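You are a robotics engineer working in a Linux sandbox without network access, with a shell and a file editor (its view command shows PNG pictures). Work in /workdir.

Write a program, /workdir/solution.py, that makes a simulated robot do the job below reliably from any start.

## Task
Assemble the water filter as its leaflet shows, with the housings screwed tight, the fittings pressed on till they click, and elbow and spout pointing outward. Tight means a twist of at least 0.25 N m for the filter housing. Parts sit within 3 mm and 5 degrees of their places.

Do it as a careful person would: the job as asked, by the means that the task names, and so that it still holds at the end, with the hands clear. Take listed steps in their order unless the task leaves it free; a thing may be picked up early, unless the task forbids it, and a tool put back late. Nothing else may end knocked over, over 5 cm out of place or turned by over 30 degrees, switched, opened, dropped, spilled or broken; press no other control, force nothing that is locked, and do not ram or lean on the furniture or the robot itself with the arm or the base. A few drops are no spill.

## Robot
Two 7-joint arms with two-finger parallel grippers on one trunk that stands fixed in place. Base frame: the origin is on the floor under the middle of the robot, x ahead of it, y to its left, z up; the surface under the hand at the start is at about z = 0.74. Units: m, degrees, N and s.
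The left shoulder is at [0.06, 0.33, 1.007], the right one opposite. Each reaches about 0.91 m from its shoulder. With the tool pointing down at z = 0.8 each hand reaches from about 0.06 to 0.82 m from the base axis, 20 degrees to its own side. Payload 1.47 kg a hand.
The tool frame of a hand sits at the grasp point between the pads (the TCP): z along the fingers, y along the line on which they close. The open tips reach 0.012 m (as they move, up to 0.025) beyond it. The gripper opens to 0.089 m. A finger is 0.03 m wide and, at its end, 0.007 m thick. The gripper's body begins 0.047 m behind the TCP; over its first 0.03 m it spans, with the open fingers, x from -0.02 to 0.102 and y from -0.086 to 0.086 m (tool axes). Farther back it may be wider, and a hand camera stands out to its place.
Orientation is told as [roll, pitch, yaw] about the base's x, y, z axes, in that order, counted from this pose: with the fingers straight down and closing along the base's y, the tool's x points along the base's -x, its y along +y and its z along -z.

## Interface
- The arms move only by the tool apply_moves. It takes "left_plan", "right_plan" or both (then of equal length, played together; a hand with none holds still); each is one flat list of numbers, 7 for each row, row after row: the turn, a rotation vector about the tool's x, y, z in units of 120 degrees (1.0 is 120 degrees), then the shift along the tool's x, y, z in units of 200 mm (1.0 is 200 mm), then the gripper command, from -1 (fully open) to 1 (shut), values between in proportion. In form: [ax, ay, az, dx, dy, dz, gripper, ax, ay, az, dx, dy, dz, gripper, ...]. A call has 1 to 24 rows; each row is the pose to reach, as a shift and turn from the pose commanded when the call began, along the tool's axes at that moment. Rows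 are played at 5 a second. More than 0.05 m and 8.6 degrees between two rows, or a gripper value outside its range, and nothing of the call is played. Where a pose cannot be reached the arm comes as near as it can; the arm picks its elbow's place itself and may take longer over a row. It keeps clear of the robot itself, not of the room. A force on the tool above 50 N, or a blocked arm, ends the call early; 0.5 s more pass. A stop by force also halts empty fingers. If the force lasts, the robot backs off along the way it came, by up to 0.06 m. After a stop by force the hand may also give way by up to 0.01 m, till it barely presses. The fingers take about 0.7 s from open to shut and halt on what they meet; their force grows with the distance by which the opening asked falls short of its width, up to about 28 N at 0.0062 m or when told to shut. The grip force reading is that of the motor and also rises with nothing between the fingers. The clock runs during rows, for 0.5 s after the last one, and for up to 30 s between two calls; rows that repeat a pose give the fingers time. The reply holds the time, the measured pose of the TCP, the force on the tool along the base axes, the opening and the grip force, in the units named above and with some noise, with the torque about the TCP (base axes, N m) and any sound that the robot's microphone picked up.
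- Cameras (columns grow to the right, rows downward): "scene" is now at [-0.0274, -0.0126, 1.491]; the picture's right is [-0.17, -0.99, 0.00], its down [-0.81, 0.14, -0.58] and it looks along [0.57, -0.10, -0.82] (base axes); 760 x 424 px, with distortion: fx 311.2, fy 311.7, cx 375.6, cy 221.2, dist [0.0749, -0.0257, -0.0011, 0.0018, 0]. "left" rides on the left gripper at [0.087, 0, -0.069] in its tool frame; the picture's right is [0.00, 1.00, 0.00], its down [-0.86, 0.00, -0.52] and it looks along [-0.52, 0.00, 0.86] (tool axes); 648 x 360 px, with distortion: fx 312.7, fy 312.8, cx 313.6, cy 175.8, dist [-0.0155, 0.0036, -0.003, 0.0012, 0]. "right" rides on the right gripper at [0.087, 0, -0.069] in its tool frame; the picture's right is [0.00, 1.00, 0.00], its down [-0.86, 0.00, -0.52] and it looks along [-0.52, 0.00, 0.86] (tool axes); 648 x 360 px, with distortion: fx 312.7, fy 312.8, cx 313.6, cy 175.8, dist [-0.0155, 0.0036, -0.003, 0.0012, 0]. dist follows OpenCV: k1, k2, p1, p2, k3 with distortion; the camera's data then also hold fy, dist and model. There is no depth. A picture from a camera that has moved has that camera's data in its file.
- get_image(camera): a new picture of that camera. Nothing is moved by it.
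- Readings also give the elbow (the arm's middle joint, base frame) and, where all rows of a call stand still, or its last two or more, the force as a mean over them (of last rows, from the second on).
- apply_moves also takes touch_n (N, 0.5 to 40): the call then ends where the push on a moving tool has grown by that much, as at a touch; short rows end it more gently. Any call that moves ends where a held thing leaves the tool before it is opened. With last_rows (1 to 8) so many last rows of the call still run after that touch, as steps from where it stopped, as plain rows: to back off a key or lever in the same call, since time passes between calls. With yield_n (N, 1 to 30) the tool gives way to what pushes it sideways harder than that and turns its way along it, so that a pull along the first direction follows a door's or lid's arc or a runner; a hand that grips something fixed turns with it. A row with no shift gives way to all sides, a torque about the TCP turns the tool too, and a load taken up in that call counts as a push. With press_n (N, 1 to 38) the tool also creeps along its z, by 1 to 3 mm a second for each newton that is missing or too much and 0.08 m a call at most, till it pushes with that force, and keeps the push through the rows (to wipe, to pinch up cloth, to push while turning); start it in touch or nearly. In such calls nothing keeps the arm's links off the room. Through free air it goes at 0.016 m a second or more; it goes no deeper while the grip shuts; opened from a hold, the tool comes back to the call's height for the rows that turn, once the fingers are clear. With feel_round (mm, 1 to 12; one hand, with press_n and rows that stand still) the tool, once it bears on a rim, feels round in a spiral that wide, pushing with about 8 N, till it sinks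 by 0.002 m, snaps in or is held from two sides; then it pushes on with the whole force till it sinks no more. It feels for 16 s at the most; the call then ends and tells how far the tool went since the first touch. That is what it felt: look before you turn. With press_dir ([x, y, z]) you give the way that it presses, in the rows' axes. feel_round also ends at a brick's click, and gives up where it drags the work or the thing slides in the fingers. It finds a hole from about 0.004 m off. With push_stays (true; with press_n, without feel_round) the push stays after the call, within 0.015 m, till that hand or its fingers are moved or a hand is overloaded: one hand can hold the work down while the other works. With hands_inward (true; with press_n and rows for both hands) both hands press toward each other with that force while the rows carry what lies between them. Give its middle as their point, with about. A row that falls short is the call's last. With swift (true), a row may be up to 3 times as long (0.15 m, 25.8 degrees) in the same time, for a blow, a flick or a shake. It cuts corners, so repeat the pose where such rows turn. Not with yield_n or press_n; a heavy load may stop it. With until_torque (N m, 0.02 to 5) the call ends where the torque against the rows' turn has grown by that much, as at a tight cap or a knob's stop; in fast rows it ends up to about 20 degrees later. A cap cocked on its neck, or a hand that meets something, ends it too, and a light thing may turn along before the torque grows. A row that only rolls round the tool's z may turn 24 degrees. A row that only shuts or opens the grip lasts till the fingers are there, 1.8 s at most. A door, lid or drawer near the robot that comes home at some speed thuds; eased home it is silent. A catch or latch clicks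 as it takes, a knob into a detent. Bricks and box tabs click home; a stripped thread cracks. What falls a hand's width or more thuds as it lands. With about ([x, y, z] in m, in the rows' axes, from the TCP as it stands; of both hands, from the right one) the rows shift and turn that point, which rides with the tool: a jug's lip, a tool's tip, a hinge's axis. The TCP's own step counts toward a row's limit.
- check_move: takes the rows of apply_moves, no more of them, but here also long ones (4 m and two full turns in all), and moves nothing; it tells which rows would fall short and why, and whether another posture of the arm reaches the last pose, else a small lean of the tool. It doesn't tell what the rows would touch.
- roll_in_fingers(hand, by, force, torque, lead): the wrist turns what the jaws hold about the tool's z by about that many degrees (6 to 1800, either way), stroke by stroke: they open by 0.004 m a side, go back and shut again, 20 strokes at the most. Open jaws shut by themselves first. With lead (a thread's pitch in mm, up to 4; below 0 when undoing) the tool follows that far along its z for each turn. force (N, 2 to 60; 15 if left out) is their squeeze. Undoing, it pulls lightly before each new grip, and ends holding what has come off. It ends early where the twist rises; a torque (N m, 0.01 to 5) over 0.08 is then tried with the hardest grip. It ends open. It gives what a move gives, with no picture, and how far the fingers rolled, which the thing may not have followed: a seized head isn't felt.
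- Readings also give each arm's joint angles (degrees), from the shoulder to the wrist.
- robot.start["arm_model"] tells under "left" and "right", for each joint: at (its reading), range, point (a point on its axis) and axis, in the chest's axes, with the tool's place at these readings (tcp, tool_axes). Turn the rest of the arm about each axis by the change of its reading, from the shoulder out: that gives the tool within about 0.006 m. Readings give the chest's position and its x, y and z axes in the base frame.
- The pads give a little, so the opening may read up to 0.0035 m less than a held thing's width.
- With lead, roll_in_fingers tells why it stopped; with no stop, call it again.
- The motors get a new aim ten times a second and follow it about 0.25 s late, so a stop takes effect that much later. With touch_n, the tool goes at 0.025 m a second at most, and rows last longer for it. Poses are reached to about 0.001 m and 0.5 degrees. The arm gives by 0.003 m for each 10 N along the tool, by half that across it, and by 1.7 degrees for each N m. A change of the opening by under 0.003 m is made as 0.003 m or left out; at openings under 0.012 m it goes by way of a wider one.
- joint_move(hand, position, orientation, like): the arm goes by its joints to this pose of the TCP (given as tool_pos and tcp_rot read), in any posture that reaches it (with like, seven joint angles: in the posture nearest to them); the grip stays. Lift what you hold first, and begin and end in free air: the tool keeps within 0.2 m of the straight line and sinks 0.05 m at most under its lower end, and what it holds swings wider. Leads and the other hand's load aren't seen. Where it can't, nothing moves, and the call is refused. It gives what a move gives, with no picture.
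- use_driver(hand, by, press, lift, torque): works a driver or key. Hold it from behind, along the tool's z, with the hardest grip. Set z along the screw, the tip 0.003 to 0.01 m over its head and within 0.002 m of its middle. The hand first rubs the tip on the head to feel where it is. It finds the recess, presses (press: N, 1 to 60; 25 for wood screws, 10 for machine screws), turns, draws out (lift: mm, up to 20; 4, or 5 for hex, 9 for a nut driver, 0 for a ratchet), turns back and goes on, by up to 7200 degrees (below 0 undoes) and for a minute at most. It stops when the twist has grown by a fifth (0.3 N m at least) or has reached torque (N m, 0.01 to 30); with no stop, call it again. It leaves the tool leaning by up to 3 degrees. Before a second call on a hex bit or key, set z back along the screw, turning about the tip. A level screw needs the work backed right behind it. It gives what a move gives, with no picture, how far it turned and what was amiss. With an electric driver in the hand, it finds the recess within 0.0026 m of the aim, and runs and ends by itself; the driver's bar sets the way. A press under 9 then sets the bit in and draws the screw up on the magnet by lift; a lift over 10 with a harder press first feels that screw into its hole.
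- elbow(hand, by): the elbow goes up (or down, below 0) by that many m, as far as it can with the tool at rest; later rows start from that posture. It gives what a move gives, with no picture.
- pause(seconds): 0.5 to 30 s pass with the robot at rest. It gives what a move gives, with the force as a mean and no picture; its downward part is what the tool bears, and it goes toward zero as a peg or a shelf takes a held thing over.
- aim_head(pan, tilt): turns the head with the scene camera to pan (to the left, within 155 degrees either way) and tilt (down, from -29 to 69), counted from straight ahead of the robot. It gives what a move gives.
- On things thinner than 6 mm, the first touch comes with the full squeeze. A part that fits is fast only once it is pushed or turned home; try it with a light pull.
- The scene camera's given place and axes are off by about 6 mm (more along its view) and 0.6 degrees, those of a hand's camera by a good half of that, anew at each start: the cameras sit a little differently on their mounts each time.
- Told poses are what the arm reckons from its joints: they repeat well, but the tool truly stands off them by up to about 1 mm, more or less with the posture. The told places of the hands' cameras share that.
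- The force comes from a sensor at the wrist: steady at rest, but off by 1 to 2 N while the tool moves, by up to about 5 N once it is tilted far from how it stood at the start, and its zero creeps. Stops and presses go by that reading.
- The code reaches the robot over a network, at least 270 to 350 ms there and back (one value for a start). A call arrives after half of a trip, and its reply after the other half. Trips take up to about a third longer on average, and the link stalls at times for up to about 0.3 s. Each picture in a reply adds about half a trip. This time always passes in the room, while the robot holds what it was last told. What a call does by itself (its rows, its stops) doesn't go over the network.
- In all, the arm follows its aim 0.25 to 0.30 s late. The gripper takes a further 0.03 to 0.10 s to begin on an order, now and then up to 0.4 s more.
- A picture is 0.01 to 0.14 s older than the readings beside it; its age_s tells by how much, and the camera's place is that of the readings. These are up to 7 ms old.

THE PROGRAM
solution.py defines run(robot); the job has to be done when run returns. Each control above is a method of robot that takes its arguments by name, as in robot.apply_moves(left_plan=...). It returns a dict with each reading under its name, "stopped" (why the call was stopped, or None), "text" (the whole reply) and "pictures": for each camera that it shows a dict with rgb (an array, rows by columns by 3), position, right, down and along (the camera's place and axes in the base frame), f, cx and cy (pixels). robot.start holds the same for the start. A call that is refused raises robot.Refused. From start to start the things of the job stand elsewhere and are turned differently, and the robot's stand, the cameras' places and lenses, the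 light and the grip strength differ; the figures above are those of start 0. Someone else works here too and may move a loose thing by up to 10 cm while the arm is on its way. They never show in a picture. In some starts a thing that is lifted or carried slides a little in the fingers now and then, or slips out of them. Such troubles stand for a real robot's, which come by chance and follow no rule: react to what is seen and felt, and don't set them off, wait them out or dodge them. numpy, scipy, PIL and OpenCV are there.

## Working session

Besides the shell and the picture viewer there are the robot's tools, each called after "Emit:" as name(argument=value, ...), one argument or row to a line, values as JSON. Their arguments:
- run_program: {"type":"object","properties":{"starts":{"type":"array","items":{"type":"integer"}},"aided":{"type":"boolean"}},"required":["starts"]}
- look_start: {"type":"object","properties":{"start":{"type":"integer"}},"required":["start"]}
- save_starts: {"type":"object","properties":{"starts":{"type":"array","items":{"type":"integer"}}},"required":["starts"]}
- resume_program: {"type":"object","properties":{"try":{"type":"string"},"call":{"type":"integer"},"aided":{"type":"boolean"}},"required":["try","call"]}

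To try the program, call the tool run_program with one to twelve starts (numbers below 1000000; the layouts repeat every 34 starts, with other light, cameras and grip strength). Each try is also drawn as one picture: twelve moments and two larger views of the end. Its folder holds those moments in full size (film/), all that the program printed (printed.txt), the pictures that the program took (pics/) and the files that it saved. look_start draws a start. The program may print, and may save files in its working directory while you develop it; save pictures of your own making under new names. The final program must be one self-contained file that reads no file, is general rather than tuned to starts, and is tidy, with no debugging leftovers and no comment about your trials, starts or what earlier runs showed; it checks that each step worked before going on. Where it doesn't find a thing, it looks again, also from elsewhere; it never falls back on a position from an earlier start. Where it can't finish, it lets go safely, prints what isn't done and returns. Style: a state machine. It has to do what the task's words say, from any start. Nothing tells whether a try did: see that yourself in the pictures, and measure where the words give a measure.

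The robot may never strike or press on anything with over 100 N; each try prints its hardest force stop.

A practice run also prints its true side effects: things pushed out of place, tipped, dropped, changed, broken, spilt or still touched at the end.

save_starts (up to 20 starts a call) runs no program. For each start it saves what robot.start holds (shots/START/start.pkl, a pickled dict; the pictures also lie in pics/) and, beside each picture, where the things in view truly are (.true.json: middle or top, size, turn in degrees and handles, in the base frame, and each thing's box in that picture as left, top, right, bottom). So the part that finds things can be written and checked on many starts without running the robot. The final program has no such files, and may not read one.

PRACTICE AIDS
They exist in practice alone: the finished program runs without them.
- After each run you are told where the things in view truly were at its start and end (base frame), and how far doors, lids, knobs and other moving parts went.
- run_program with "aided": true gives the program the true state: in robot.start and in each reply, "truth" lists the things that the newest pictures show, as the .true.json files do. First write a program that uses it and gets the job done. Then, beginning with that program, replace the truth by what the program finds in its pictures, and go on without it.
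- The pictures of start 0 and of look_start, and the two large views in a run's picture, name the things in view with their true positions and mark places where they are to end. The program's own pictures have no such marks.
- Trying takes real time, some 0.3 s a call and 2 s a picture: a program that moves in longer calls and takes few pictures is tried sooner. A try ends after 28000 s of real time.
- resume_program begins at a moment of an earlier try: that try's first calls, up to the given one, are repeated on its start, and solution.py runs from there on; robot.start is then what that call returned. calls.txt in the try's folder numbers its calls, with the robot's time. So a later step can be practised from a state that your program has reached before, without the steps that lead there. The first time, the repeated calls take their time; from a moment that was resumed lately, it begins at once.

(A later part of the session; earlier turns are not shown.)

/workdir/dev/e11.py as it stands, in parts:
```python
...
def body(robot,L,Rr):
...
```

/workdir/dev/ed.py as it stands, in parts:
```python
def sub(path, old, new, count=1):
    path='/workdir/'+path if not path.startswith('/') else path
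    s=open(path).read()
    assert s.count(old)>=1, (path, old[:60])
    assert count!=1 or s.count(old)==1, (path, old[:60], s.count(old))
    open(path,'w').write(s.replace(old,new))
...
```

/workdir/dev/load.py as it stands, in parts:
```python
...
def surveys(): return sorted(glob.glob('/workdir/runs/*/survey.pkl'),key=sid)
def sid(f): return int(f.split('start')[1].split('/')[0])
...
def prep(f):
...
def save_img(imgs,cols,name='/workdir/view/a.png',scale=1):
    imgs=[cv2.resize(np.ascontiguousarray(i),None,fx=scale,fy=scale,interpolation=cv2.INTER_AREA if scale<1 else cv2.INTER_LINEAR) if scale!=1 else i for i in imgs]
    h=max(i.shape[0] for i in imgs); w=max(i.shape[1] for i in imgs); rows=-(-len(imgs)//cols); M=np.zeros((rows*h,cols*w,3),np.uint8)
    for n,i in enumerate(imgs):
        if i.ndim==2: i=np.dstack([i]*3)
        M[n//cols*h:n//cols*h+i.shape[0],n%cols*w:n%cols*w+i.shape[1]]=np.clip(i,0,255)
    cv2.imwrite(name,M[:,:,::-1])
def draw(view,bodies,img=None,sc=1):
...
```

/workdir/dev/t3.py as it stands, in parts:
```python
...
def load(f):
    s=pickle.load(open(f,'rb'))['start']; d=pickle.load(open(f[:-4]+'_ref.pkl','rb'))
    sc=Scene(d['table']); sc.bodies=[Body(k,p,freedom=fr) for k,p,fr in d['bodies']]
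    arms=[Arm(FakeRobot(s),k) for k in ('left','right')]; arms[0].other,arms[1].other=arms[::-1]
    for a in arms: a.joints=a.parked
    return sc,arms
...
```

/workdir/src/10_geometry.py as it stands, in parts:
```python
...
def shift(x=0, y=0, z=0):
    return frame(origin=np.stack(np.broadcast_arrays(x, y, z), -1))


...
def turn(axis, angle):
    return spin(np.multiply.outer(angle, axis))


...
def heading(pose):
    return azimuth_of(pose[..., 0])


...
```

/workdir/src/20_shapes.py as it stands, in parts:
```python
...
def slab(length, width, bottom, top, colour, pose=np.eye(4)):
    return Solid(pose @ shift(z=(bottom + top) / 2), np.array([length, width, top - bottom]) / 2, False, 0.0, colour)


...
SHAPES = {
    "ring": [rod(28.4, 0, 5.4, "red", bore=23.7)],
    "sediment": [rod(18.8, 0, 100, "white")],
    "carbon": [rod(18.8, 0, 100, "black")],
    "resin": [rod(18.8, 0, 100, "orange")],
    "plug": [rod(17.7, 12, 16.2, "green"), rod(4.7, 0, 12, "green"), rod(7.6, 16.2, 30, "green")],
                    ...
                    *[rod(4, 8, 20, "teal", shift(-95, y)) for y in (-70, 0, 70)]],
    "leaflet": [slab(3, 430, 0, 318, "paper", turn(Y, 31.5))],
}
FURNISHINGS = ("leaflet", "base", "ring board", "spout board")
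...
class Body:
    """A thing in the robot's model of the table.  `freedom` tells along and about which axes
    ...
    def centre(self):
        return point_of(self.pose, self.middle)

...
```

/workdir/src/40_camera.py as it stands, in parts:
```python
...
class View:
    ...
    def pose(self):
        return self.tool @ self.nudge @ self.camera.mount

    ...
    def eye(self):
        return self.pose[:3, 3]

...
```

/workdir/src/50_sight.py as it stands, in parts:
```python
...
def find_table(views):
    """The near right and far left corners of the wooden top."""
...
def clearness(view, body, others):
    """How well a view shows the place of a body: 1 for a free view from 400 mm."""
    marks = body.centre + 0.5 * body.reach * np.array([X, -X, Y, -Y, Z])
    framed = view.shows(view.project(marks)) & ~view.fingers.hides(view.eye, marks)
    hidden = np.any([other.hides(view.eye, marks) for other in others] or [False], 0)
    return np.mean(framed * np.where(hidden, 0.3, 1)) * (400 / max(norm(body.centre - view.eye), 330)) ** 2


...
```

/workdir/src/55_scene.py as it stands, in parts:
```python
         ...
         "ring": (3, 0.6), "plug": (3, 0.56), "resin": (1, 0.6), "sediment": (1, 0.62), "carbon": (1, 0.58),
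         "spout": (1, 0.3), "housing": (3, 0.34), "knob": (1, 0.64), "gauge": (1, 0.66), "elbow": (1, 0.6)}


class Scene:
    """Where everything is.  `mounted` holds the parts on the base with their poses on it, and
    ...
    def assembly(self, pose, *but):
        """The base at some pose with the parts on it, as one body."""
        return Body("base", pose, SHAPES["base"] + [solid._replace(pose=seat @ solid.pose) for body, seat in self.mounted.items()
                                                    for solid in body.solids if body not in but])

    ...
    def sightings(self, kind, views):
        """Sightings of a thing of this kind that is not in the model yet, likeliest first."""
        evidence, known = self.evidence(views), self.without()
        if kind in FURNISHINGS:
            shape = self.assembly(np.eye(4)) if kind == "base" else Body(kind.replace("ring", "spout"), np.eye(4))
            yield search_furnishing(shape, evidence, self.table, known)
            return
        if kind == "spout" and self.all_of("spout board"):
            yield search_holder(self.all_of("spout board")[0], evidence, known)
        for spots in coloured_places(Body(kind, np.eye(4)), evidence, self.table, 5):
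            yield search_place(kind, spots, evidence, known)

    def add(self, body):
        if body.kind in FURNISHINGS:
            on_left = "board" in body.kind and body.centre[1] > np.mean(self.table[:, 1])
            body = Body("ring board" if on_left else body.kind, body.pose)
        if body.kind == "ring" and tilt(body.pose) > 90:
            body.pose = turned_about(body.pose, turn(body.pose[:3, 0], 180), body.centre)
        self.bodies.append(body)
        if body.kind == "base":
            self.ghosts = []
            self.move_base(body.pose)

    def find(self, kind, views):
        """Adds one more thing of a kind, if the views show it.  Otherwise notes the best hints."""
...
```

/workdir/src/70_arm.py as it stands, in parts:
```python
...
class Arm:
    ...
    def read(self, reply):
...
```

```bash
cd /workdir && cat dev/t1.sh dev/t1.py dev/t3.py dev/build.sh dev/ed.py; cat dev/lg.py
```

```text
#!/bin/bash
cd /workdir; export OMP_NUM_THREADS=1 OPENBLAS_NUM_THREADS=1
python dev/t1.py 0 "$@" > /tmp/t1a.txt 2>&1 & python dev/t1.py 1 "$@" > /tmp/t1b.txt 2>&1; wait
cat /tmp/t1a.txt /tmp/t1b.txt > /tmp/t1.txt
grep -v '^[ST] ' /tmp/t1.txt; echo "accepted but off:"; awk '$1=="S" && $4==1 && ($8>4.5 || $9>8)' /tmp/t1.txt
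echo "min support accepted / max support of wrong:"; awk '$1=="S"{ if($4==1 && $8<4.5){ if(!($3 in m)||$7<m[$3]) m[$3]=$7 } else if($8>12 && $6>0.2){ if($7>w[$3]) w[$3]=$7 } } END{for(k in m) printf "%s %s/%s; ",k,m[k],w[k]; print ""}' /tmp/t1.txt; awk '$1=="T"{printf "%s:%ss ",$2,$3}' /tmp/t1.txt
# offline stock taking on all surveys: t1.py 0|1 [starts]
exec(open('/workdir/dev/load.py').read())
def test(f):
    t0=time.time(); s,cams,views=prep(f); scene=Scene(find_table(views)); T=truth_bodies(s['truth'])
    def err(b):
        C=[x for x in T if x.kind==b.kind]
        if not C: return 0,0
        x=min(C,key=lambda x:norm(x.centre-b.centre)); d=b.centre-1000*np.array(x.t['centre']); a=tilt(b.pose)
        if b.kind=='base': return norm(d[:2]),abs(wrapped(heading(b.pose)-x.t['yaw']))
        return norm(d),abs(min(a,180-a)-min(x.t['tilt'],180-x.t['tilt'])) if b.kind in TWO_ENDED else abs(a-x.t['tilt'])
    old=scene.sightings; log=[]
    def spy(kind,views):
        for o in old(kind,views):
            log.append([o,False]); yield o
    scene.sightings=spy; add=scene.add
    def spy2(b): log[-1][1]=True; add(b)
    scene.add=spy2
    scene.take_stock(views)
    for o,ok in log: print('S',sid(f),o.body.kind.replace(' ','_'),int(ok),'%.2f %.2f %.2f'%o[:3],'%.1f %.1f'%err(o.body),*o.body.centre.astype(int))
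    if scene.missing(): print('M',sid(f),scene.missing())
    print('T',sid(f),'%.0f'%(time.time()-t0),flush=True)
    pickle.dump(dict(table=scene.table,bodies=[(b.kind,b.pose,b.freedom) for b in scene.bodies]),open(f[:-4]+'_found.pkl','wb'))
FS=[f for f in surveys() if len(sys.argv)<3 or str(sid(f)) in sys.argv[2:]]
for f in FS[int(sys.argv[1])::2]: test(f)
# offline feasibility on the surveyed layouts
exec(open('/workdir/dev/load.py').read())
class FakeRobot:
    def __init__(s,start): s.start=start
def load(f):
    s=pickle.load(open(f,'rb'))['start']; d=pickle.load(open(f[:-4]+'_ref.pkl','rb'))
    sc=Scene(d['table']); sc.bodies=[Body(k,p,freedom=fr) for k,p,fr in d['bodies']]
    arms=[Arm(FakeRobot(s),k) for k in ('left','right')]; arms[0].other,arms[1].other=arms[::-1]
    for a in arms: a.joints=a.parked
    return sc,arms
def diag(sc,arms,F,st):
    seat=F.seat(st); print('  DIAG',st.kind,'seat',seat[:3,3],[int(span(a,seat[:3,3])) for a in arms])
    G=grasps_of(st.kind)
    for a in arms:
        P=Planner(sc,a); d={}
        for g in G[::2][::max(1,len(G)//300)]:
            m=P.best_place(None,g,F.seat_goals(st),a.joints)
            if np.isfinite(m.cost): k=(int(g.width),int(round(180-tilt(m.tool)))); d[k]=min(d.get(k,99),float(round(m.cost,1)))
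        print('     place',a.side,d)
    for b in sc.loose():
      if b.kind==st.kind:
        print('    body',b.centre,'tilt %.0f'%tilt(b.pose),'covered',F.is_covered(b),[int(span(a,b.centre)) for a in arms],'near',[(o.kind,int(o.gap(b.centre))) for o in sc.bodies if o is not b and o.gap(b.centre)<70])
        sp=np.eye(4)[None] if b.kind in SIDED else turn(Z,np.degrees(np.arctan2(b.pose[2,1],b.pose[2,0]))+np.arange(0,360,30))
        GG=G[::max(1,len(G)//400)|1]; T=(b.pose@sp)[None]@np.array([g.tool for g in GG])[:,None]; I=np.argwhere((T[...,2,2]<-0.4)&(np.abs(T[...,2,1])<0.55))
        for a in arms:
            c,j=Planner(sc,a).rate_picks(b,T[I[:,0],I[:,1]],np.array([GG[i].width for i in I[:,0]]),np.array([GG[i].opening for i in I[:,0]])); d={}
            for (i,_),cc in zip(I,c):
                if np.isfinite(cc): k=(int(GG[i].width),int(round(180-tilt(GG[i].tool)))); d[k]=min(d.get(k,99),float(round(cc,1)))
            print('      pick',a.side,d)
def dry(sc,arms):
    F=Foreman(sc,arms); out=[]; todo=list(STEPS)
    def go(a,q,load=None):
        if np.abs(a.other.joints-a.other.parked).max()>25 and q is not a.parked: go(a.other,a.other.parked)
        sp=hand_balls(40) if load is None else np.vstack([hand_balls(40),load])
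        for room in (35,20,8):
            r=Planner(sc,a).route(q,sp,room,load is not None)
            if r is not None: break
        if r is None: out.append('NOROUTE'); pickle.dump((sc.table,[(b.kind,b.pose) for b in sc.without()],a.side,a.joints,q,sp,load is not None),open('/tmp/noroute%d.pkl'%np.random.randint(1000),'wb'))
        elif room<35: out.append('room%d'%room)
        elif len(r)>1: out.append('+'*(len(r)-1))
        a.joints=q
    while todo:
        t=time.time()
        st=max([s for s in todo if s.stage==todo[0].stage],key=lambda s:min(span(a,F.seat(s)[:3,3]) for a in arms))
        k=F.task_for(st)
        if not k:
            if os.environ.get('DIAG'): diag(sc,arms,F,st)
            out.append(st.kind[:4]+':XXX'); todo.remove(st); b=[b for b in sc.loose() if b.kind==st.kind][0]; sc.mount(b,st.seat); continue
        p=k.plan; txt='%s%s:%s%.1f/%d/%d'%('' if k.step else '>>',k.body.kind[:4],k.arm.side[0],p.cost,180-tilt(p.pick.tool),180-tilt(p.place.tool))
        dt=time.time()-t
        go(k.arm,p.pick.joints); k.arm.joints=k.arm.chain.descend(raised(p.pick.tool,LIFT)[None],p.pick.joints)[0][0]
        sc.held=k.body; go(k.arm,p.place.joints,load_balls(k.body.kind,inverse(p.grasp.tool))); sc.held=None
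        k.arm.joints=k.arm.chain.descend(backed(p.place.tool,HOVER)[None],p.place.joints)[0][0]
        k.body.pose=k.goal
        if k.step:
            sc.mount(k.body,st.seat); todo.remove(st)
            if st.kind=='housing':
                s=min((Planner(sc,a).best_strokes(k.body) for a in arms),key=lambda s:s.cost)
                txt+='[%.1f/%d/%d]'%(s.cost,180-tilt(s.tool),s.angle) if s.angle else '[XXX]'
        else: txt+='^%d'%tilt(k.goal)
        out.append(txt+('(%.0fs)'%dt if dt>4 else ''))
    return out
if __name__=='__main__' and sys.argv[0].endswith('t3.py'):
  for f in surveys()[int(sys.argv[1])::2]:
    if len(sys.argv)>2 and str(sid(f)) not in sys.argv[2:]: continue
    sc,arms=load(f); t0=time.time()
    print(sid(f),' '.join(dry(sc,arms)),'%.0fs'%(time.time()-t0),flush=True)
#!/bin/bash
# build.sh [final | extra files...]
cd /workdir
if [ "$1" = final ]; then cat src/[0-9]*.py > solution.py; else cat src/[0-9]*.py dev/wrap.py "$@" > solution.py; fi
python -c "compile(open('solution.py').read(),'solution.py','exec')" && wc -l solution.py
def sub(path, old, new, count=1):
    path='/workdir/'+path if not path.startswith('/') else path
    s=open(path).read()
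    assert s.count(old)>=1, (path, old[:60])
    assert count!=1 or s.count(old)==1, (path, old[:60], s.count(old))
    open(path,'w').write(s.replace(old,new))
def between(path,a,b,new):
    path='/workdir/'+path if not path.startswith('/') else path
    s=open(path).read(); i=s.index(a); j=s.index(b,i) if b else len(s)
    open(path,'w').write(s[:i]+new+s[j:])
# helpers to look into a run's dev.pkl
exec(open('/workdir/dev/load.py').read())
_w=open('/workdir/dev/wrap.py').read()
exec(_w[:_w.index('def _patch')])
class FakeRobot:
    class Refused(Exception): pass
    def __init__(s,start): s.start=start
def rundir(r): return sorted(glob.glob('/workdir/runs/*%s*'%r))[-1]
def getrun(r): return pickle.load(open(rundir(r)+'/dev.pkl','rb'))
def callmap(D):
    out=[];c=0
    for i,(n,kw,q) in enumerate(D['log']):
        if isinstance(q,dict) and n!='start': c+=1
        out.append(c)
    return out
def show(D,a,b,side=None):
    cm=callmap(D)
    for i,(n,kw,q) in enumerate(D['log']):
        if a<=cm[i]<=b:
            if not isinstance(q,dict): print(cm[i],n,'REFUSED',q); continue
            s=side or kw.get('hand') or kw.get('camera') or ('left' if 'left_plan' in kw else 'right' if 'right_plan' in kw else last); last=s
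            if n=='get_image': print(cm[i],'image log',i); continue
            rows=np.reshape(kw[s+'_plan'],(-1,7)) if s+'_plan' in kw else None
            print(cm[i],n[:5],'%.0fs'%q['time_s'],s[0],'' if rows is None else '%dr d%s g%.2f'%(len(rows),rows[-1,3:6]*200,rows[-1,6]),{k:v for k,v in kw.items() if k in('touch_n','press_n','until_torque')} or '',np.array(q[s+'_tool_pos'])*1000,np.array(q[s+'_tcp_rot']),'F',np.array(q[s+'_contact_force']),'w%.1f gf%.0f'%(1000*q[s+'_grip_width'],q[s+'_grasp_force']),(q.get('stopped') or '')[-30:])
def pic(D,i):
    p=list(D['log'][i][2]['pictures'].values())[0]; return cv2.imdecode(p['rgb'],1)
def picat(D,c):
    cm=callmap(D); return [i for i in range(len(cm)) if cm[i]>=c and D['log'][i][0]=='get_image'][0]
def job_at(D,k,views=False):
    return unsnap(D['snaps'][k][3],FakeRobot(D['log'][0][2]),D['log'] if views else None)
def view_at(D,job,i):
    side,p=list(D['log'][i][2]['pictures'].items())[0]; p=dict(p,rgb=cv2.imdecode(p['rgb'],1)); arm=[a for a in job.arms if a.side==side][0]
    q=D['log'][i-1][2]; v=View(arm.camera,p,1000*q[side+'_grip_width']); v.weigh_colours(); return v
```

```bash
cd /workdir && cat dev/wrap.py; cat dev/load.py
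```

```text
# ======== development wrapper (not part of the final program) ========
import pickle, time, io, os, sys, traceback, base64, zlib
np.set_printoptions(precision=1, suppress=True, linewidth=200)
DEV = dict(calls=0, t=0.0, log=[], snaps=[], pics=0, truth=None, notes=[])
T0 = time.time()
class Spy:
    def __init__(s, robot): s.r = robot; s.start = robot.start; s.Refused = robot.Refused; s.note('start', {}, robot.start)
    def note(s, n, kw, r):
        DEV['t'] = r.get('time_s', DEV['t'])
        if r.get('truth') is not None and n == 'get_image': DEV['truth'] = r['truth']
        q = dict(r)
        if q.get('pictures'): q['pictures'] = {k: dict(p, rgb=cv2.imencode('.png', np.ascontiguousarray(p['rgb']), [cv2.IMWRITE_PNG_COMPRESSION, 1])[1]) for k, p in q['pictures'].items() if k != 'scene'}
        DEV['log'].append((n, kw, q))
        extra = [l[:150] for l in r.get('text', '').split('\n') if n not in ('get_image', 'start') and not l.startswith(('left_', 'right_', 'chest', 'head', 'time', 'left joints', 'right joints', 'stops so', 'truth', 'hardest'))]
        if extra: print('     !', DEV['calls'], n, {k: v for k, v in kw.items() if 'plan' not in k and k not in ('like', 'position', 'orientation', 'press_dir')}, [e.split('; the commanded')[0] for e in extra])
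    def __getattr__(s, n):
        f = getattr(s.r, n)
        def g(**kw):
            try: r = f(**kw)
            except s.Refused as e:
                DEV['log'].append((n, kw, str(e))); print('     ! REFUSED', n, e); raise
            DEV['calls'] += 1; s.note(n, kw, r); return r
        return g
class _P(pickle.Pickler):
    def persistent_id(s, o):
        if isinstance(o, Spy): return ('robot',)
        if isinstance(o, View): return ('view', o.number, o.side, o.opening, o.camera, o.nudge)
        if isinstance(o, Step): return ('step', STEPS.index(o))
        if isinstance(o, Body): return None
        if isinstance(o, np.ndarray) and o.size > 200:
            for k, v in SKINS.items():
                if o is v: return ('skin', k)
            if o.shape == (360, 648): return ('none',)
        if isinstance(o, list):
            for k, v in SHAPES.items():
                if o is v: return ('shape', k)
        if isinstance(o, type) and o.__module__ == Job.__module__ and o.__name__ in globals(): return ('class', o.__name__)
def snap(job):
    b = io.BytesIO(); _P(b, 2).dump(job); return b.getvalue()
def unsnap(data, robot, log=None):
    class U(pickle.Unpickler):
        def persistent_load(s, p):
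            if p[0] == 'robot': return robot
            if p[0] == 'view': return ('VIEW',) + tuple(p[1:])
            if p[0] == 'step': return STEPS[p[1]]
            if p[0] == 'skin': return SKINS[p[1]]
            if p[0] == 'shape': return SHAPES[p[1]]
            if p[0] == 'class': return globals()[p[1]]
    job = U(io.BytesIO(data)).load()
    pics = job.lenses
    for arm in job.arms: arm.camera.maps = Camera(dict(pics[arm.side], rgb=np.zeros((360, 648, 3), np.uint8))).maps
    views, job.views = job.views, []
    if log is not None:
        for _, number, side, opening, camera, *nudge in views:
            p = dict(log[number][2]['pictures'][side]); p['rgb'] = cv2.imdecode(p['rgb'], 1)
            v = View(camera, p, opening); v.number, v.side, v.nudge = number, side, (nudge or [np.eye(4)])[0]
            if camera.wood is not None: v.weigh_colours()
            job.views.append(v)
    return job
def _patch(owner, name):
    def deco(w):
        old = getattr(owner, name) if owner else globals()[name]
        @functools.wraps(old)
        def new(*a, **k): return w(old, *a, **k)
        setattr(owner, name, new) if owner else globals().__setitem__(name, new)
    return deco
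@_patch(Arm, 'look')
def _(old, arm):
    v = old(arm); v.number, v.side = len(DEV['log']) - 1, arm.side; return v
def _state(name):
    @_patch(Job, name)
    def _(old, job):
        DEV['snaps'].append((name, DEV['calls'], len(DEV['log']), snap(job))); t = time.process_time()
        a, k = job.arm, job.task
        if name in ('reach', 'carry') and (name == 'reach' or k.plan.pick is None):
            print('== %s %s %s cost %.1f lean %s/%.0f w%.0f at %s tilt %.0f' % (k.arm.side, k.body.kind, 'step %d' % STEPS.index(k.step) if k.step else 'ASIDE %s tilt %.0f' % (k.goal[:3, 3], tilt(k.goal)), k.plan.cost,
                  '%.0f' % (180 - tilt(k.plan.pick.tool)) if k.plan.pick else '-', 180 - tilt(k.plan.place.tool), k.plan.grasp.width, k.body.centre, tilt(k.body.pose)))
        extra = ''
        if name == 'decide' and job.scene.all_of('base') and job.open_steps() and job.open_steps()[0].stage > globals().get('LAST_STAGE', 9): return job.finish
        if name == 'decide' and (DEV['t'] > globals().get('CAP', 2600) or time.time() - T0 > globals().get('REAL_CAP', 3300)): DEV['notes'].append('CAP'); return job.finish
        if name == 'decide' and 'ON_DECIDE' in globals(): ON_DECIDE(job)
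        if name == 'withdraw': extra = 'turned %.0f' % job.screwing.turned; DEV['notes'].append('T%.0f/%.2f' % (job.screwing.turned, a.torque[2]))
        if name in ('lay_down', 'give_up'): DEV['notes'].append(name)
        if name in ('press', 'release'): extra = 'height %.1f F %s' % (job.height(), a.force - job.idle_force)
        if name in ('carry', 'release'): extra += ' w %.1f' % a.width
        if name in ('hunt', 'give_up'): extra = 'missing %s' % job.scene.missing()
        print('%6.0f s call %d snap %d %s %s' % (DEV['t'], DEV['calls'], len(DEV['snaps']) - 1, name, extra))
        try: return old(job)
        finally:
            if time.process_time() - t > 6: print('     cpu %.0f s' % (time.process_time() - t))
for _n in 'survey hunt decide replan reach grasp carry align insert press release tamp check straddle stroke tighten withdraw recover lay_down give_up finish'.split(): _state(_n)
LAST = dict(support=0, match=0)
@_patch(None, 'fit_edges')
def _(old, body, *a, **k):
    before, c = body.pose, body.centre; s = old(body, *a, **k); LAST.setdefault('all', []).append(s); LAST.update(support=s, before=before, after=body.pose, shift=body.centre - c); return s
@_patch(None, 'sighting')
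def _(old, *a, **k):
    o = old(*a, **k); LAST['match'] = o.match; return o
def _true(body):
    names = {'base': 'base', 'knob': 'knob', 'gauge': 'gauge'}
    c = [t for t in DEV['truth'] or [] if body.kind in t['name'] and 'centre' in t and not (body.kind != 'plug' and 'plug' in t['name'])]
    if not c: return ''
    t = min(c, key=lambda t: norm(1000 * np.array(t['centre']) - body.centre))
    return 'truth-est %s tilt %s/%.0f' % (1000 * np.array(t['centre']) - body.centre, t['tilt'], tilt(body.pose))
@_patch(Scene, 'confirm')
def _(old, scene, body, view, *a):
    LAST['all'] = []; before, c = body.pose, body.centre; r = old(scene, body, view, *a)
    print('     confirm', body.kind, r, 'sup %.2f match %.2f' % (max(LAST['all']), LAST['match']), body.centre - c, rotation_vector(body.pose @ inverse(before)), _true(body)); return r
@_patch(Scene, 'sight_base')
def _(old, scene, view, seat, *but):
    LAST['support'] = -1; r = old(scene, view, seat, *but)
    if LAST['support'] < 0: print('     base not in view'); return r
    print('     base sup %.2f' % LAST['support'], ((LAST['after'] - LAST['before']) @ seat)[:3, 3], np.round(rotation_vector(LAST['after'] @ inverse(LAST['before'])), 2).tolist(), _true(scene.base)); return r
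@_patch(Scene, 'sight_held')
def _(old, scene, view, tool, in_hand):
    LAST['all'] = []; r = old(scene, view, tool, in_hand); m = scene.held.middle
    print('     held sup', ' '.join('%.2f' % x for x in LAST['all']), 'SLID' if r[1] else '', *(['NONE'] if r[0] is None else [point_of(r[0], m) - point_of(in_hand, m), rotation_vector(r[0] @ inverse(in_hand)), _true(scene.held.at(tool @ r[0]))]), 'log', view.number); return r
@_patch(Scene, 'find')
def _(old, scene, kind, views):
    r = old(scene, kind, views)
    if not r or DEV['snaps'][-1][0] != 'survey': print('     find', kind, r, scene.bodies[-1].centre if r else np.ravel(scene.hints[kind]).astype(int), 'sup %.2f match %.2f' % (LAST['support'], LAST['match']), _true(scene.bodies[-1]) if r else '')
    return r
@_patch(Arm, 'follow')
def _(old, arm, poses, **o):
    p = arm.pose; r = old(arm, poses, **o)
    if 'until_torque' in o or 'press_n' in o or DEV['snaps'][-1][0] == 'tighten': print('     %s' % {k: v for k, v in o.items() if k != 'press_dir'}, 'turned %.0f' % (90 - heading(arm.pose @ inverse(p) @ turn(Z, 90))), 'moved', arm.pose[:3, 3] - p[:3, 3], 'F', arm.force, 'Tz %.2f' % arm.torque[2], 'w %.1f' % arm.width)
    return r
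@_patch(Planner, 'route')
def _(old, planner, goal, spheres, room, loaded):
    r = old(planner, goal, spheres, room, loaded)
    if r is None or len(r) > 1: print('     route room', room, None if r is None else len(r))
    return r
SEATS = {'sealing ring': [(x, 32, 778) for x in (-87, 0, 87)], 'sediment cartridge': [(-87, 32, 826)], 'carbon cartridge': [(0, 32, 826)], 'resin cartridge': [(87, 32, 826)],
         'cartridge plug': [(x, 32, 879) for x in (-87, 0, 87)], 'filter housing': [(x, 32, 843) for x in (-87, 0, 87)], 'pressure gauge': [(-40, -50, 793)], 'flow knob': [(35, -50, 788)], 'inlet elbow': [(-117, -50, 792)]}
def verdict(truth):
    base = [t for t in truth or [] if t['name'] == 'filter base']
    if not base: return 'no truth'
    B = shift(*(1000 * np.array(base[0]['centre'][:2])), 0) @ turn(Z, base[0]['yaw']); out = []
    for name, seats in SEATS.items():
        P = [(point_of(inverse(B), 1000 * np.array(t['centre'])), t) for t in truth if t['name'] == name]
        for s in seats:
            d, t = min(((norm(p - s), t) for p, t in P), key=lambda x: x[0], default=(999, None))
            if d > 2.6 or min(t['tilt'], 180 - t['tilt']) > 3: out.append('%s %.0f' % (name.split()[0 if 'cartridge' in name[4:] else 1], d))
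            elif 'elbow' in name: out.append('(elbow yaw %.0f)' % wrapped(t['yaw'] - base[0]['yaw'] - 180))
    return ' '.join(out)
def run(robot):
    t0 = time.time(); spy = Spy(robot); real_out, sys.stdout = sys.stdout, open('trace.txt', 'w', buffering=1); end = ''
    try:
        if 'RESUME' in globals():
            name, data = RESUME; job = unsnap(zlib.decompress(base64.b64decode(data)), spy); DEV['calls'] = RESUME_CALL
            for arm in job.arms:
                if arm.side + '_tcp_rot' in robot.start: arm.read(robot.start)
        else:
            name, job = 'survey', Job(spy)
            job.lenses = {k: {a: b for a, b in p.items() if a != 'rgb'} for k, p in robot.start['pictures'].items()}
            for v, a in zip(job.views, job.arms): v.number, v.side = 0, a.side
        if 'TWEAK' in globals(): TWEAK(job)
        job.run(getattr(job, name))
        if robot.start.get('truth') is not None and 'LAST_STAGE' not in globals():
            end = verdict(robot.get_image(camera='scene').get('truth'))
    except Exception: traceback.print_exc(file=sys.stdout); end = 'CRASH ' + traceback.format_exc()[-300:]
    finally:
        print('VERDICT', end, DEV['notes']); sys.stdout.close(); sys.stdout = real_out; lines = open('trace.txt').read().split('\n')
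        pickle.dump(DEV, open('dev.pkl', 'wb'))
        print('%d mishaps;' % sum(l.startswith('While') for l in lines), [l[:40] for l in lines if l.startswith(('Not done', 'The filter'))], end, 'real %.0f s, sim %.0f s' % (time.time() - t0, DEV['t']))
import glob,pickle,time,os,sys
import numpy as np
np.set_printoptions(precision=1,suppress=True,linewidth=170)
for _f in sorted(glob.glob('/workdir/src/[0-9]*.py')): exec(compile(open(_f).read(),_f,'exec'))
KIND={'filter base':'base','sealing ring':'ring','sediment cartridge':'sediment','carbon cartridge':'carbon','resin cartridge':'resin','cartridge plug':'plug','filter housing':'housing','inlet elbow':'elbow','pressure gauge':'gauge','flow knob':'knob','filter spout':'spout'}
def surveys(): return sorted(glob.glob('/workdir/runs/*/survey.pkl'),key=sid)
def sid(f): return int(f.split('start')[1].split('/')[0])
def raw_survey(f):
    d=pickle.load(open(f,'rb')); s=d['start']
    cams={k:Camera(s['pictures'][k]) for k in ('left','right')}
    views=[View(cams[k],s['pictures'][k],1000*s[k+'_grip_width']) for k in cams]
    views+=[View(cams[k],p['pictures'][k],1000*r[k+'_grip_width']) for k,r,p in d['views']]
    return s,cams,views
def prep(f):
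    s,cams,views=raw_survey(f); c=f[:-4]+'_cal2.pkl'
    if not os.path.exists(c):
        for cam in cams.values(): place_mount(cam,[v for v in views if v.camera is cam])
        reconcile(views,list(cams.values())); pickle.dump(({k:v.mount for k,v in cams.items()},[v.nudge for v in views]),open(c,'wb'))
    M,N=pickle.load(open(c,'rb'))
    for k in cams: cams[k].mount=M[k]; find_wood(cams[k],[v for v in views if v.camera is cams[k]])
    for v,n in zip(views,N): v.nudge=n; v.weigh_colours()
    return s,cams,views
def truth_bodies(truth):
    out=[]
    for t in truth:
        k=KIND.get(t['name'])
        if not k: continue
        b=Body(k,np.eye(4)); R=turn(Z,t['yaw'])@turn(Y,t['tilt'] if t['tilt']>8 else 0)
        b.pose=frame(origin=1000*np.array(t['centre']))@R@frame(origin=-b.middle); b.t=t; out.append(b)
    return out
def save_img(imgs,cols,name='/workdir/view/a.png',scale=1):
    imgs=[cv2.resize(np.ascontiguousarray(i),None,fx=scale,fy=scale,interpolation=cv2.INTER_AREA if scale<1 else cv2.INTER_LINEAR) if scale!=1 else i for i in imgs]
    h=max(i.shape[0] for i in imgs); w=max(i.shape[1] for i in imgs); rows=-(-len(imgs)//cols); M=np.zeros((rows*h,cols*w,3),np.uint8)
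    for n,i in enumerate(imgs):
        if i.ndim==2: i=np.dstack([i]*3)
        M[n//cols*h:n//cols*h+i.shape[0],n%cols*w:n%cols*w+i.shape[1]]=np.clip(i,0,255)
    cv2.imwrite(name,M[:,:,::-1])
def draw(view,bodies,img=None,sc=1):
    img=cv2.resize(view.rgb,None,fx=sc,fy=sc,interpolation=cv2.INTER_CUBIC) if img is None else img
    for b in bodies:
        eye=point_of(inverse(b.pose),view.eye)
        P=moved(b.pose,np.vstack([outline(s,eye,3)[0] for s in b.solids]))
        keep=~b.hides(view.eye,P)&~view.fingers.hides(view.eye,P)
        for u in (view.project(P[keep])+0.5)*sc-0.5:
            if abs(u).max()<5000: cv2.circle(img,(int(round(u[0])),int(round(u[1]))),1 if sc>2 else 0,(255,0,255),-1)
    return img
def crops(views,centre,reach,bodies=(),n=6,size=160):
    c=[]
    for v in views:
        u=v.project(centre[None])[0]
        if v.shows(u,5) and not v.fingers.hides(v.eye,centre[None])[0]: c.append((norm(centre-v.eye),v,u))
    out=[]
    for d,v,u in sorted(c,key=lambda c:c[0])[:n]:
        k=size/(2.4*reach*312/d); M=np.array([[k,0,size/2-k*u[0]],[0,k,size/2-k*u[1]]])
        im=cv2.warpAffine(v.rgb,M,(size,size),flags=cv2.INTER_CUBIC)
        for b in bodies:
            eye=point_of(inverse(b.pose),v.eye); P=moved(b.pose,np.vstack([outline(s,eye,b.reach/7)[0] for s in b.solids])); P=P[~b.hides(v.eye,P)]
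            for w in v.project(P)*k+M[:,2]:
                if abs(w).max()<5000: cv2.circle(im,(int(round(w[0])),int(round(w[1]))),1,(255,0,255),-1)
        out.append(im)
    return out+[np.zeros((size,size,3),np.uint8)]*(n-len(out))
```

```bash
cd /workdir && pkill -f dev/t1; python - <<'E'
exec(open('dev/ed.py').read())
sub('src/20_shapes.py','''[slab(3, 430, 0, 318, "paper", turn(Y, 31.5))]''','''[slab(3, 430, 0, 318, "paper", turn(Y, 31.5)), slab(166, 430, 0, 2, "paper", shift(83))]''')
sub('dev/t3.py',"_ref.pkl","_found.pkl")
E
(dev/t1.sh > /tmp/t1out.txt 2>&1 &) ; dev/build.sh
```

```text
2545 solution.py
```

```bash
cd /workdir && sleep 560; cat /tmp/t1out.txt; grep -c '^T' /tmp/t1a.txt /tmp/t1b.txt; grep '^M' /tmp/t1a.txt /tmp/t1b.txt
```

```text
/tmp/t1a.txt:13
/tmp/t1b.txt:13
/tmp/t1a.txt:M 38 ['elbow']
/tmp/t1a.txt:M 42 ['leaflet', 'resin', 'sediment', 'gauge']
/tmp/t1a.txt:M 46 ['leaflet', 'sediment', 'carbon', 'housing', 'gauge', 'elbow']
/tmp/t1a.txt:M 54 ['resin']
/tmp/t1a.txt:M 58 ['elbow']
/tmp/t1b.txt:M 35 ['housing']
/tmp/t1b.txt:M 39 ['housing']
/tmp/t1b.txt:M 45 ['leaflet', 'sediment', 'carbon', 'knob', 'gauge', 'elbow']
/tmp/t1b.txt:M 47 ['leaflet', 'plug', 'sediment', 'gauge']
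/tmp/t1b.txt:M 51 ['resin']
/tmp/t1b.txt:M 59 ['resin', 'elbow']
```

```bash
cd /workdir && grep -h leaflet /tmp/t1a.txt /tmp/t1b.txt | grep '^S' | sort -k2,2n | awk '!s[$2 $4]++'
```

```text
S 34 leaflet 1 0.32 0.71 0.48 0.0 0.0 788 -102 875
S 35 leaflet 1 0.40 0.72 0.57 0.0 0.0 832 -73 875
S 36 leaflet 1 0.38 0.74 0.61 0.0 0.0 998 -8 875
S 37 leaflet 1 0.37 0.68 0.53 0.0 0.0 795 4 875
S 38 leaflet 0 0.15 0.62 0.31 0.0 0.0 901 -32 875
S 38 leaflet 1 0.32 0.63 0.52 0.0 0.0 893 -39 875
S 39 leaflet 1 0.44 0.76 0.60 0.0 0.0 787 -170 875
S 40 leaflet 1 0.37 0.67 0.58 0.0 0.0 880 68 875
S 41 leaflet 1 0.33 0.73 0.50 0.0 0.0 845 -34 875
S 42 leaflet 0 0.12 0.71 0.26 0.0 0.0 920 13 875
S 43 leaflet 1 0.31 0.74 0.48 0.0 0.0 880 -70 875
S 44 leaflet 1 0.32 0.64 0.50 0.0 0.0 830 39 875
S 45 leaflet 0 0.14 0.62 0.29 0.0 0.0 748 -85 875
S 46 leaflet 0 0.12 0.61 0.28 0.0 0.0 922 1 875
S 47 leaflet 0 0.11 0.68 0.25 0.0 0.0 922 -12 875
S 48 leaflet 1 0.18 0.72 0.33 0.0 0.0 917 16 875
S 49 leaflet 1 0.33 0.70 0.48 0.0 0.0 791 -41 875
S 50 leaflet 1 0.38 0.71 0.55 0.0 0.0 888 -14 875
S 51 leaflet 1 0.30 0.69 0.49 0.0 0.0 939 60 875
S 52 leaflet 1 0.29 0.67 0.45 0.0 0.0 794 -11 875
S 53 leaflet 1 0.29 0.68 0.47 0.0 0.0 896 29 875
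S 54 leaflet 1 0.38 0.75 0.56 0.0 0.0 946 14 875
S 55 leaflet 1 0.38 0.68 0.57 0.0 0.0 838 -78 875
S 56 leaflet 0 0.12 0.61 0.27 0.0 0.0 800 42 875
S 56 leaflet 1 0.25 0.61 0.44 0.0 0.0 796 43 875
S 57 leaflet 1 0.33 0.69 0.48 0.0 0.0 777 28 875
S 58 leaflet 1 0.33 0.74 0.49 0.0 0.0 787 -137 875
S 59 leaflet 1 0.32 0.68 0.52 0.0 0.0 943 -34 875
```

```bash
cd /workdir && cat > /tmp/a.py <<'E'
exec(open('/workdir/dev/load.py').read())
f=[f for f in surveys() if sid(f)==42][0]
s,cams,views=prep(f); scene=Scene(find_table(views)); scene.find('base',views)
o=next(scene.sightings('leaflet',views)); print(o[:3],o.body.pose[:3,3],heading(o.body.pose))
V=sorted(views,key=lambda v:-clearness(v,o.body,[]))[:4]
save_img([draw(v,[o.body]) for v in V],2)
E
OMP_NUM_THREADS=1 python /tmp/a.py
```

```text
(np.float64(0.12222467567424711), np.float64(0.7103441112144085), np.float32(0.26013553)) [837.7   5.1 740. ] 5.575771298495275
```

View /workdir/view/a.png

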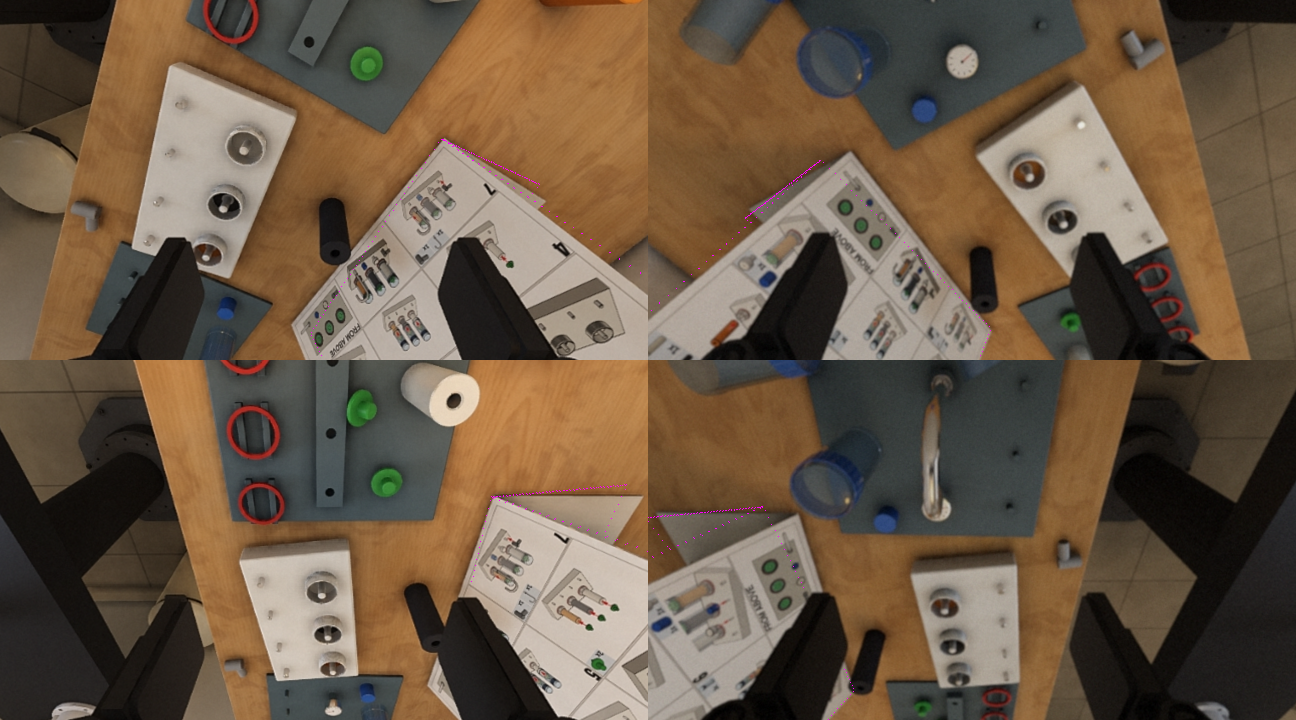

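```bash
cd /workdir && pkill -f dev/t1; python - <<'E'
exec(open('dev/ed.py').read())
sub('src/55_scene.py','''            shape = self.assembly(np.eye(4)) if kind == "base" else Body(kind.replace("ring", "spout"), np.eye(4))
''','''            shape = self.assembly(np.eye(4)) if kind == "base" else Body(kind, np.eye(4), SOUGHT_AS.get(kind))
''')
sub('src/55_scene.py','''        if body.kind in FURNISHINGS:
            on_left = "board" in body.kind and body.centre[1] > np.mean(self.table[:, 1])
            body = Body("ring board" if on_left else body.kind, body.pose)
''','''        if "board" in body.kind:
            body = Body("ring board" if body.centre[1] > np.mean(self.table[:, 1]) else "spout board", body.pose)
        elif body.kind in FURNISHINGS:
            body = Body(body.kind, body.pose)
''')
sub('src/55_scene.py','''"elbow": (1, 0.6)}
''','''"elbow": (1, 0.6)}
SOUGHT_AS = {"leaflet": SHAPES["leaflet"][:1], "ring board": SHAPES["spout board"]}
''')
E
(dev/t1.sh > /tmp/t1out.txt 2>&1 &) ; dev/build.sh
```

```text
2547 solution.py
```

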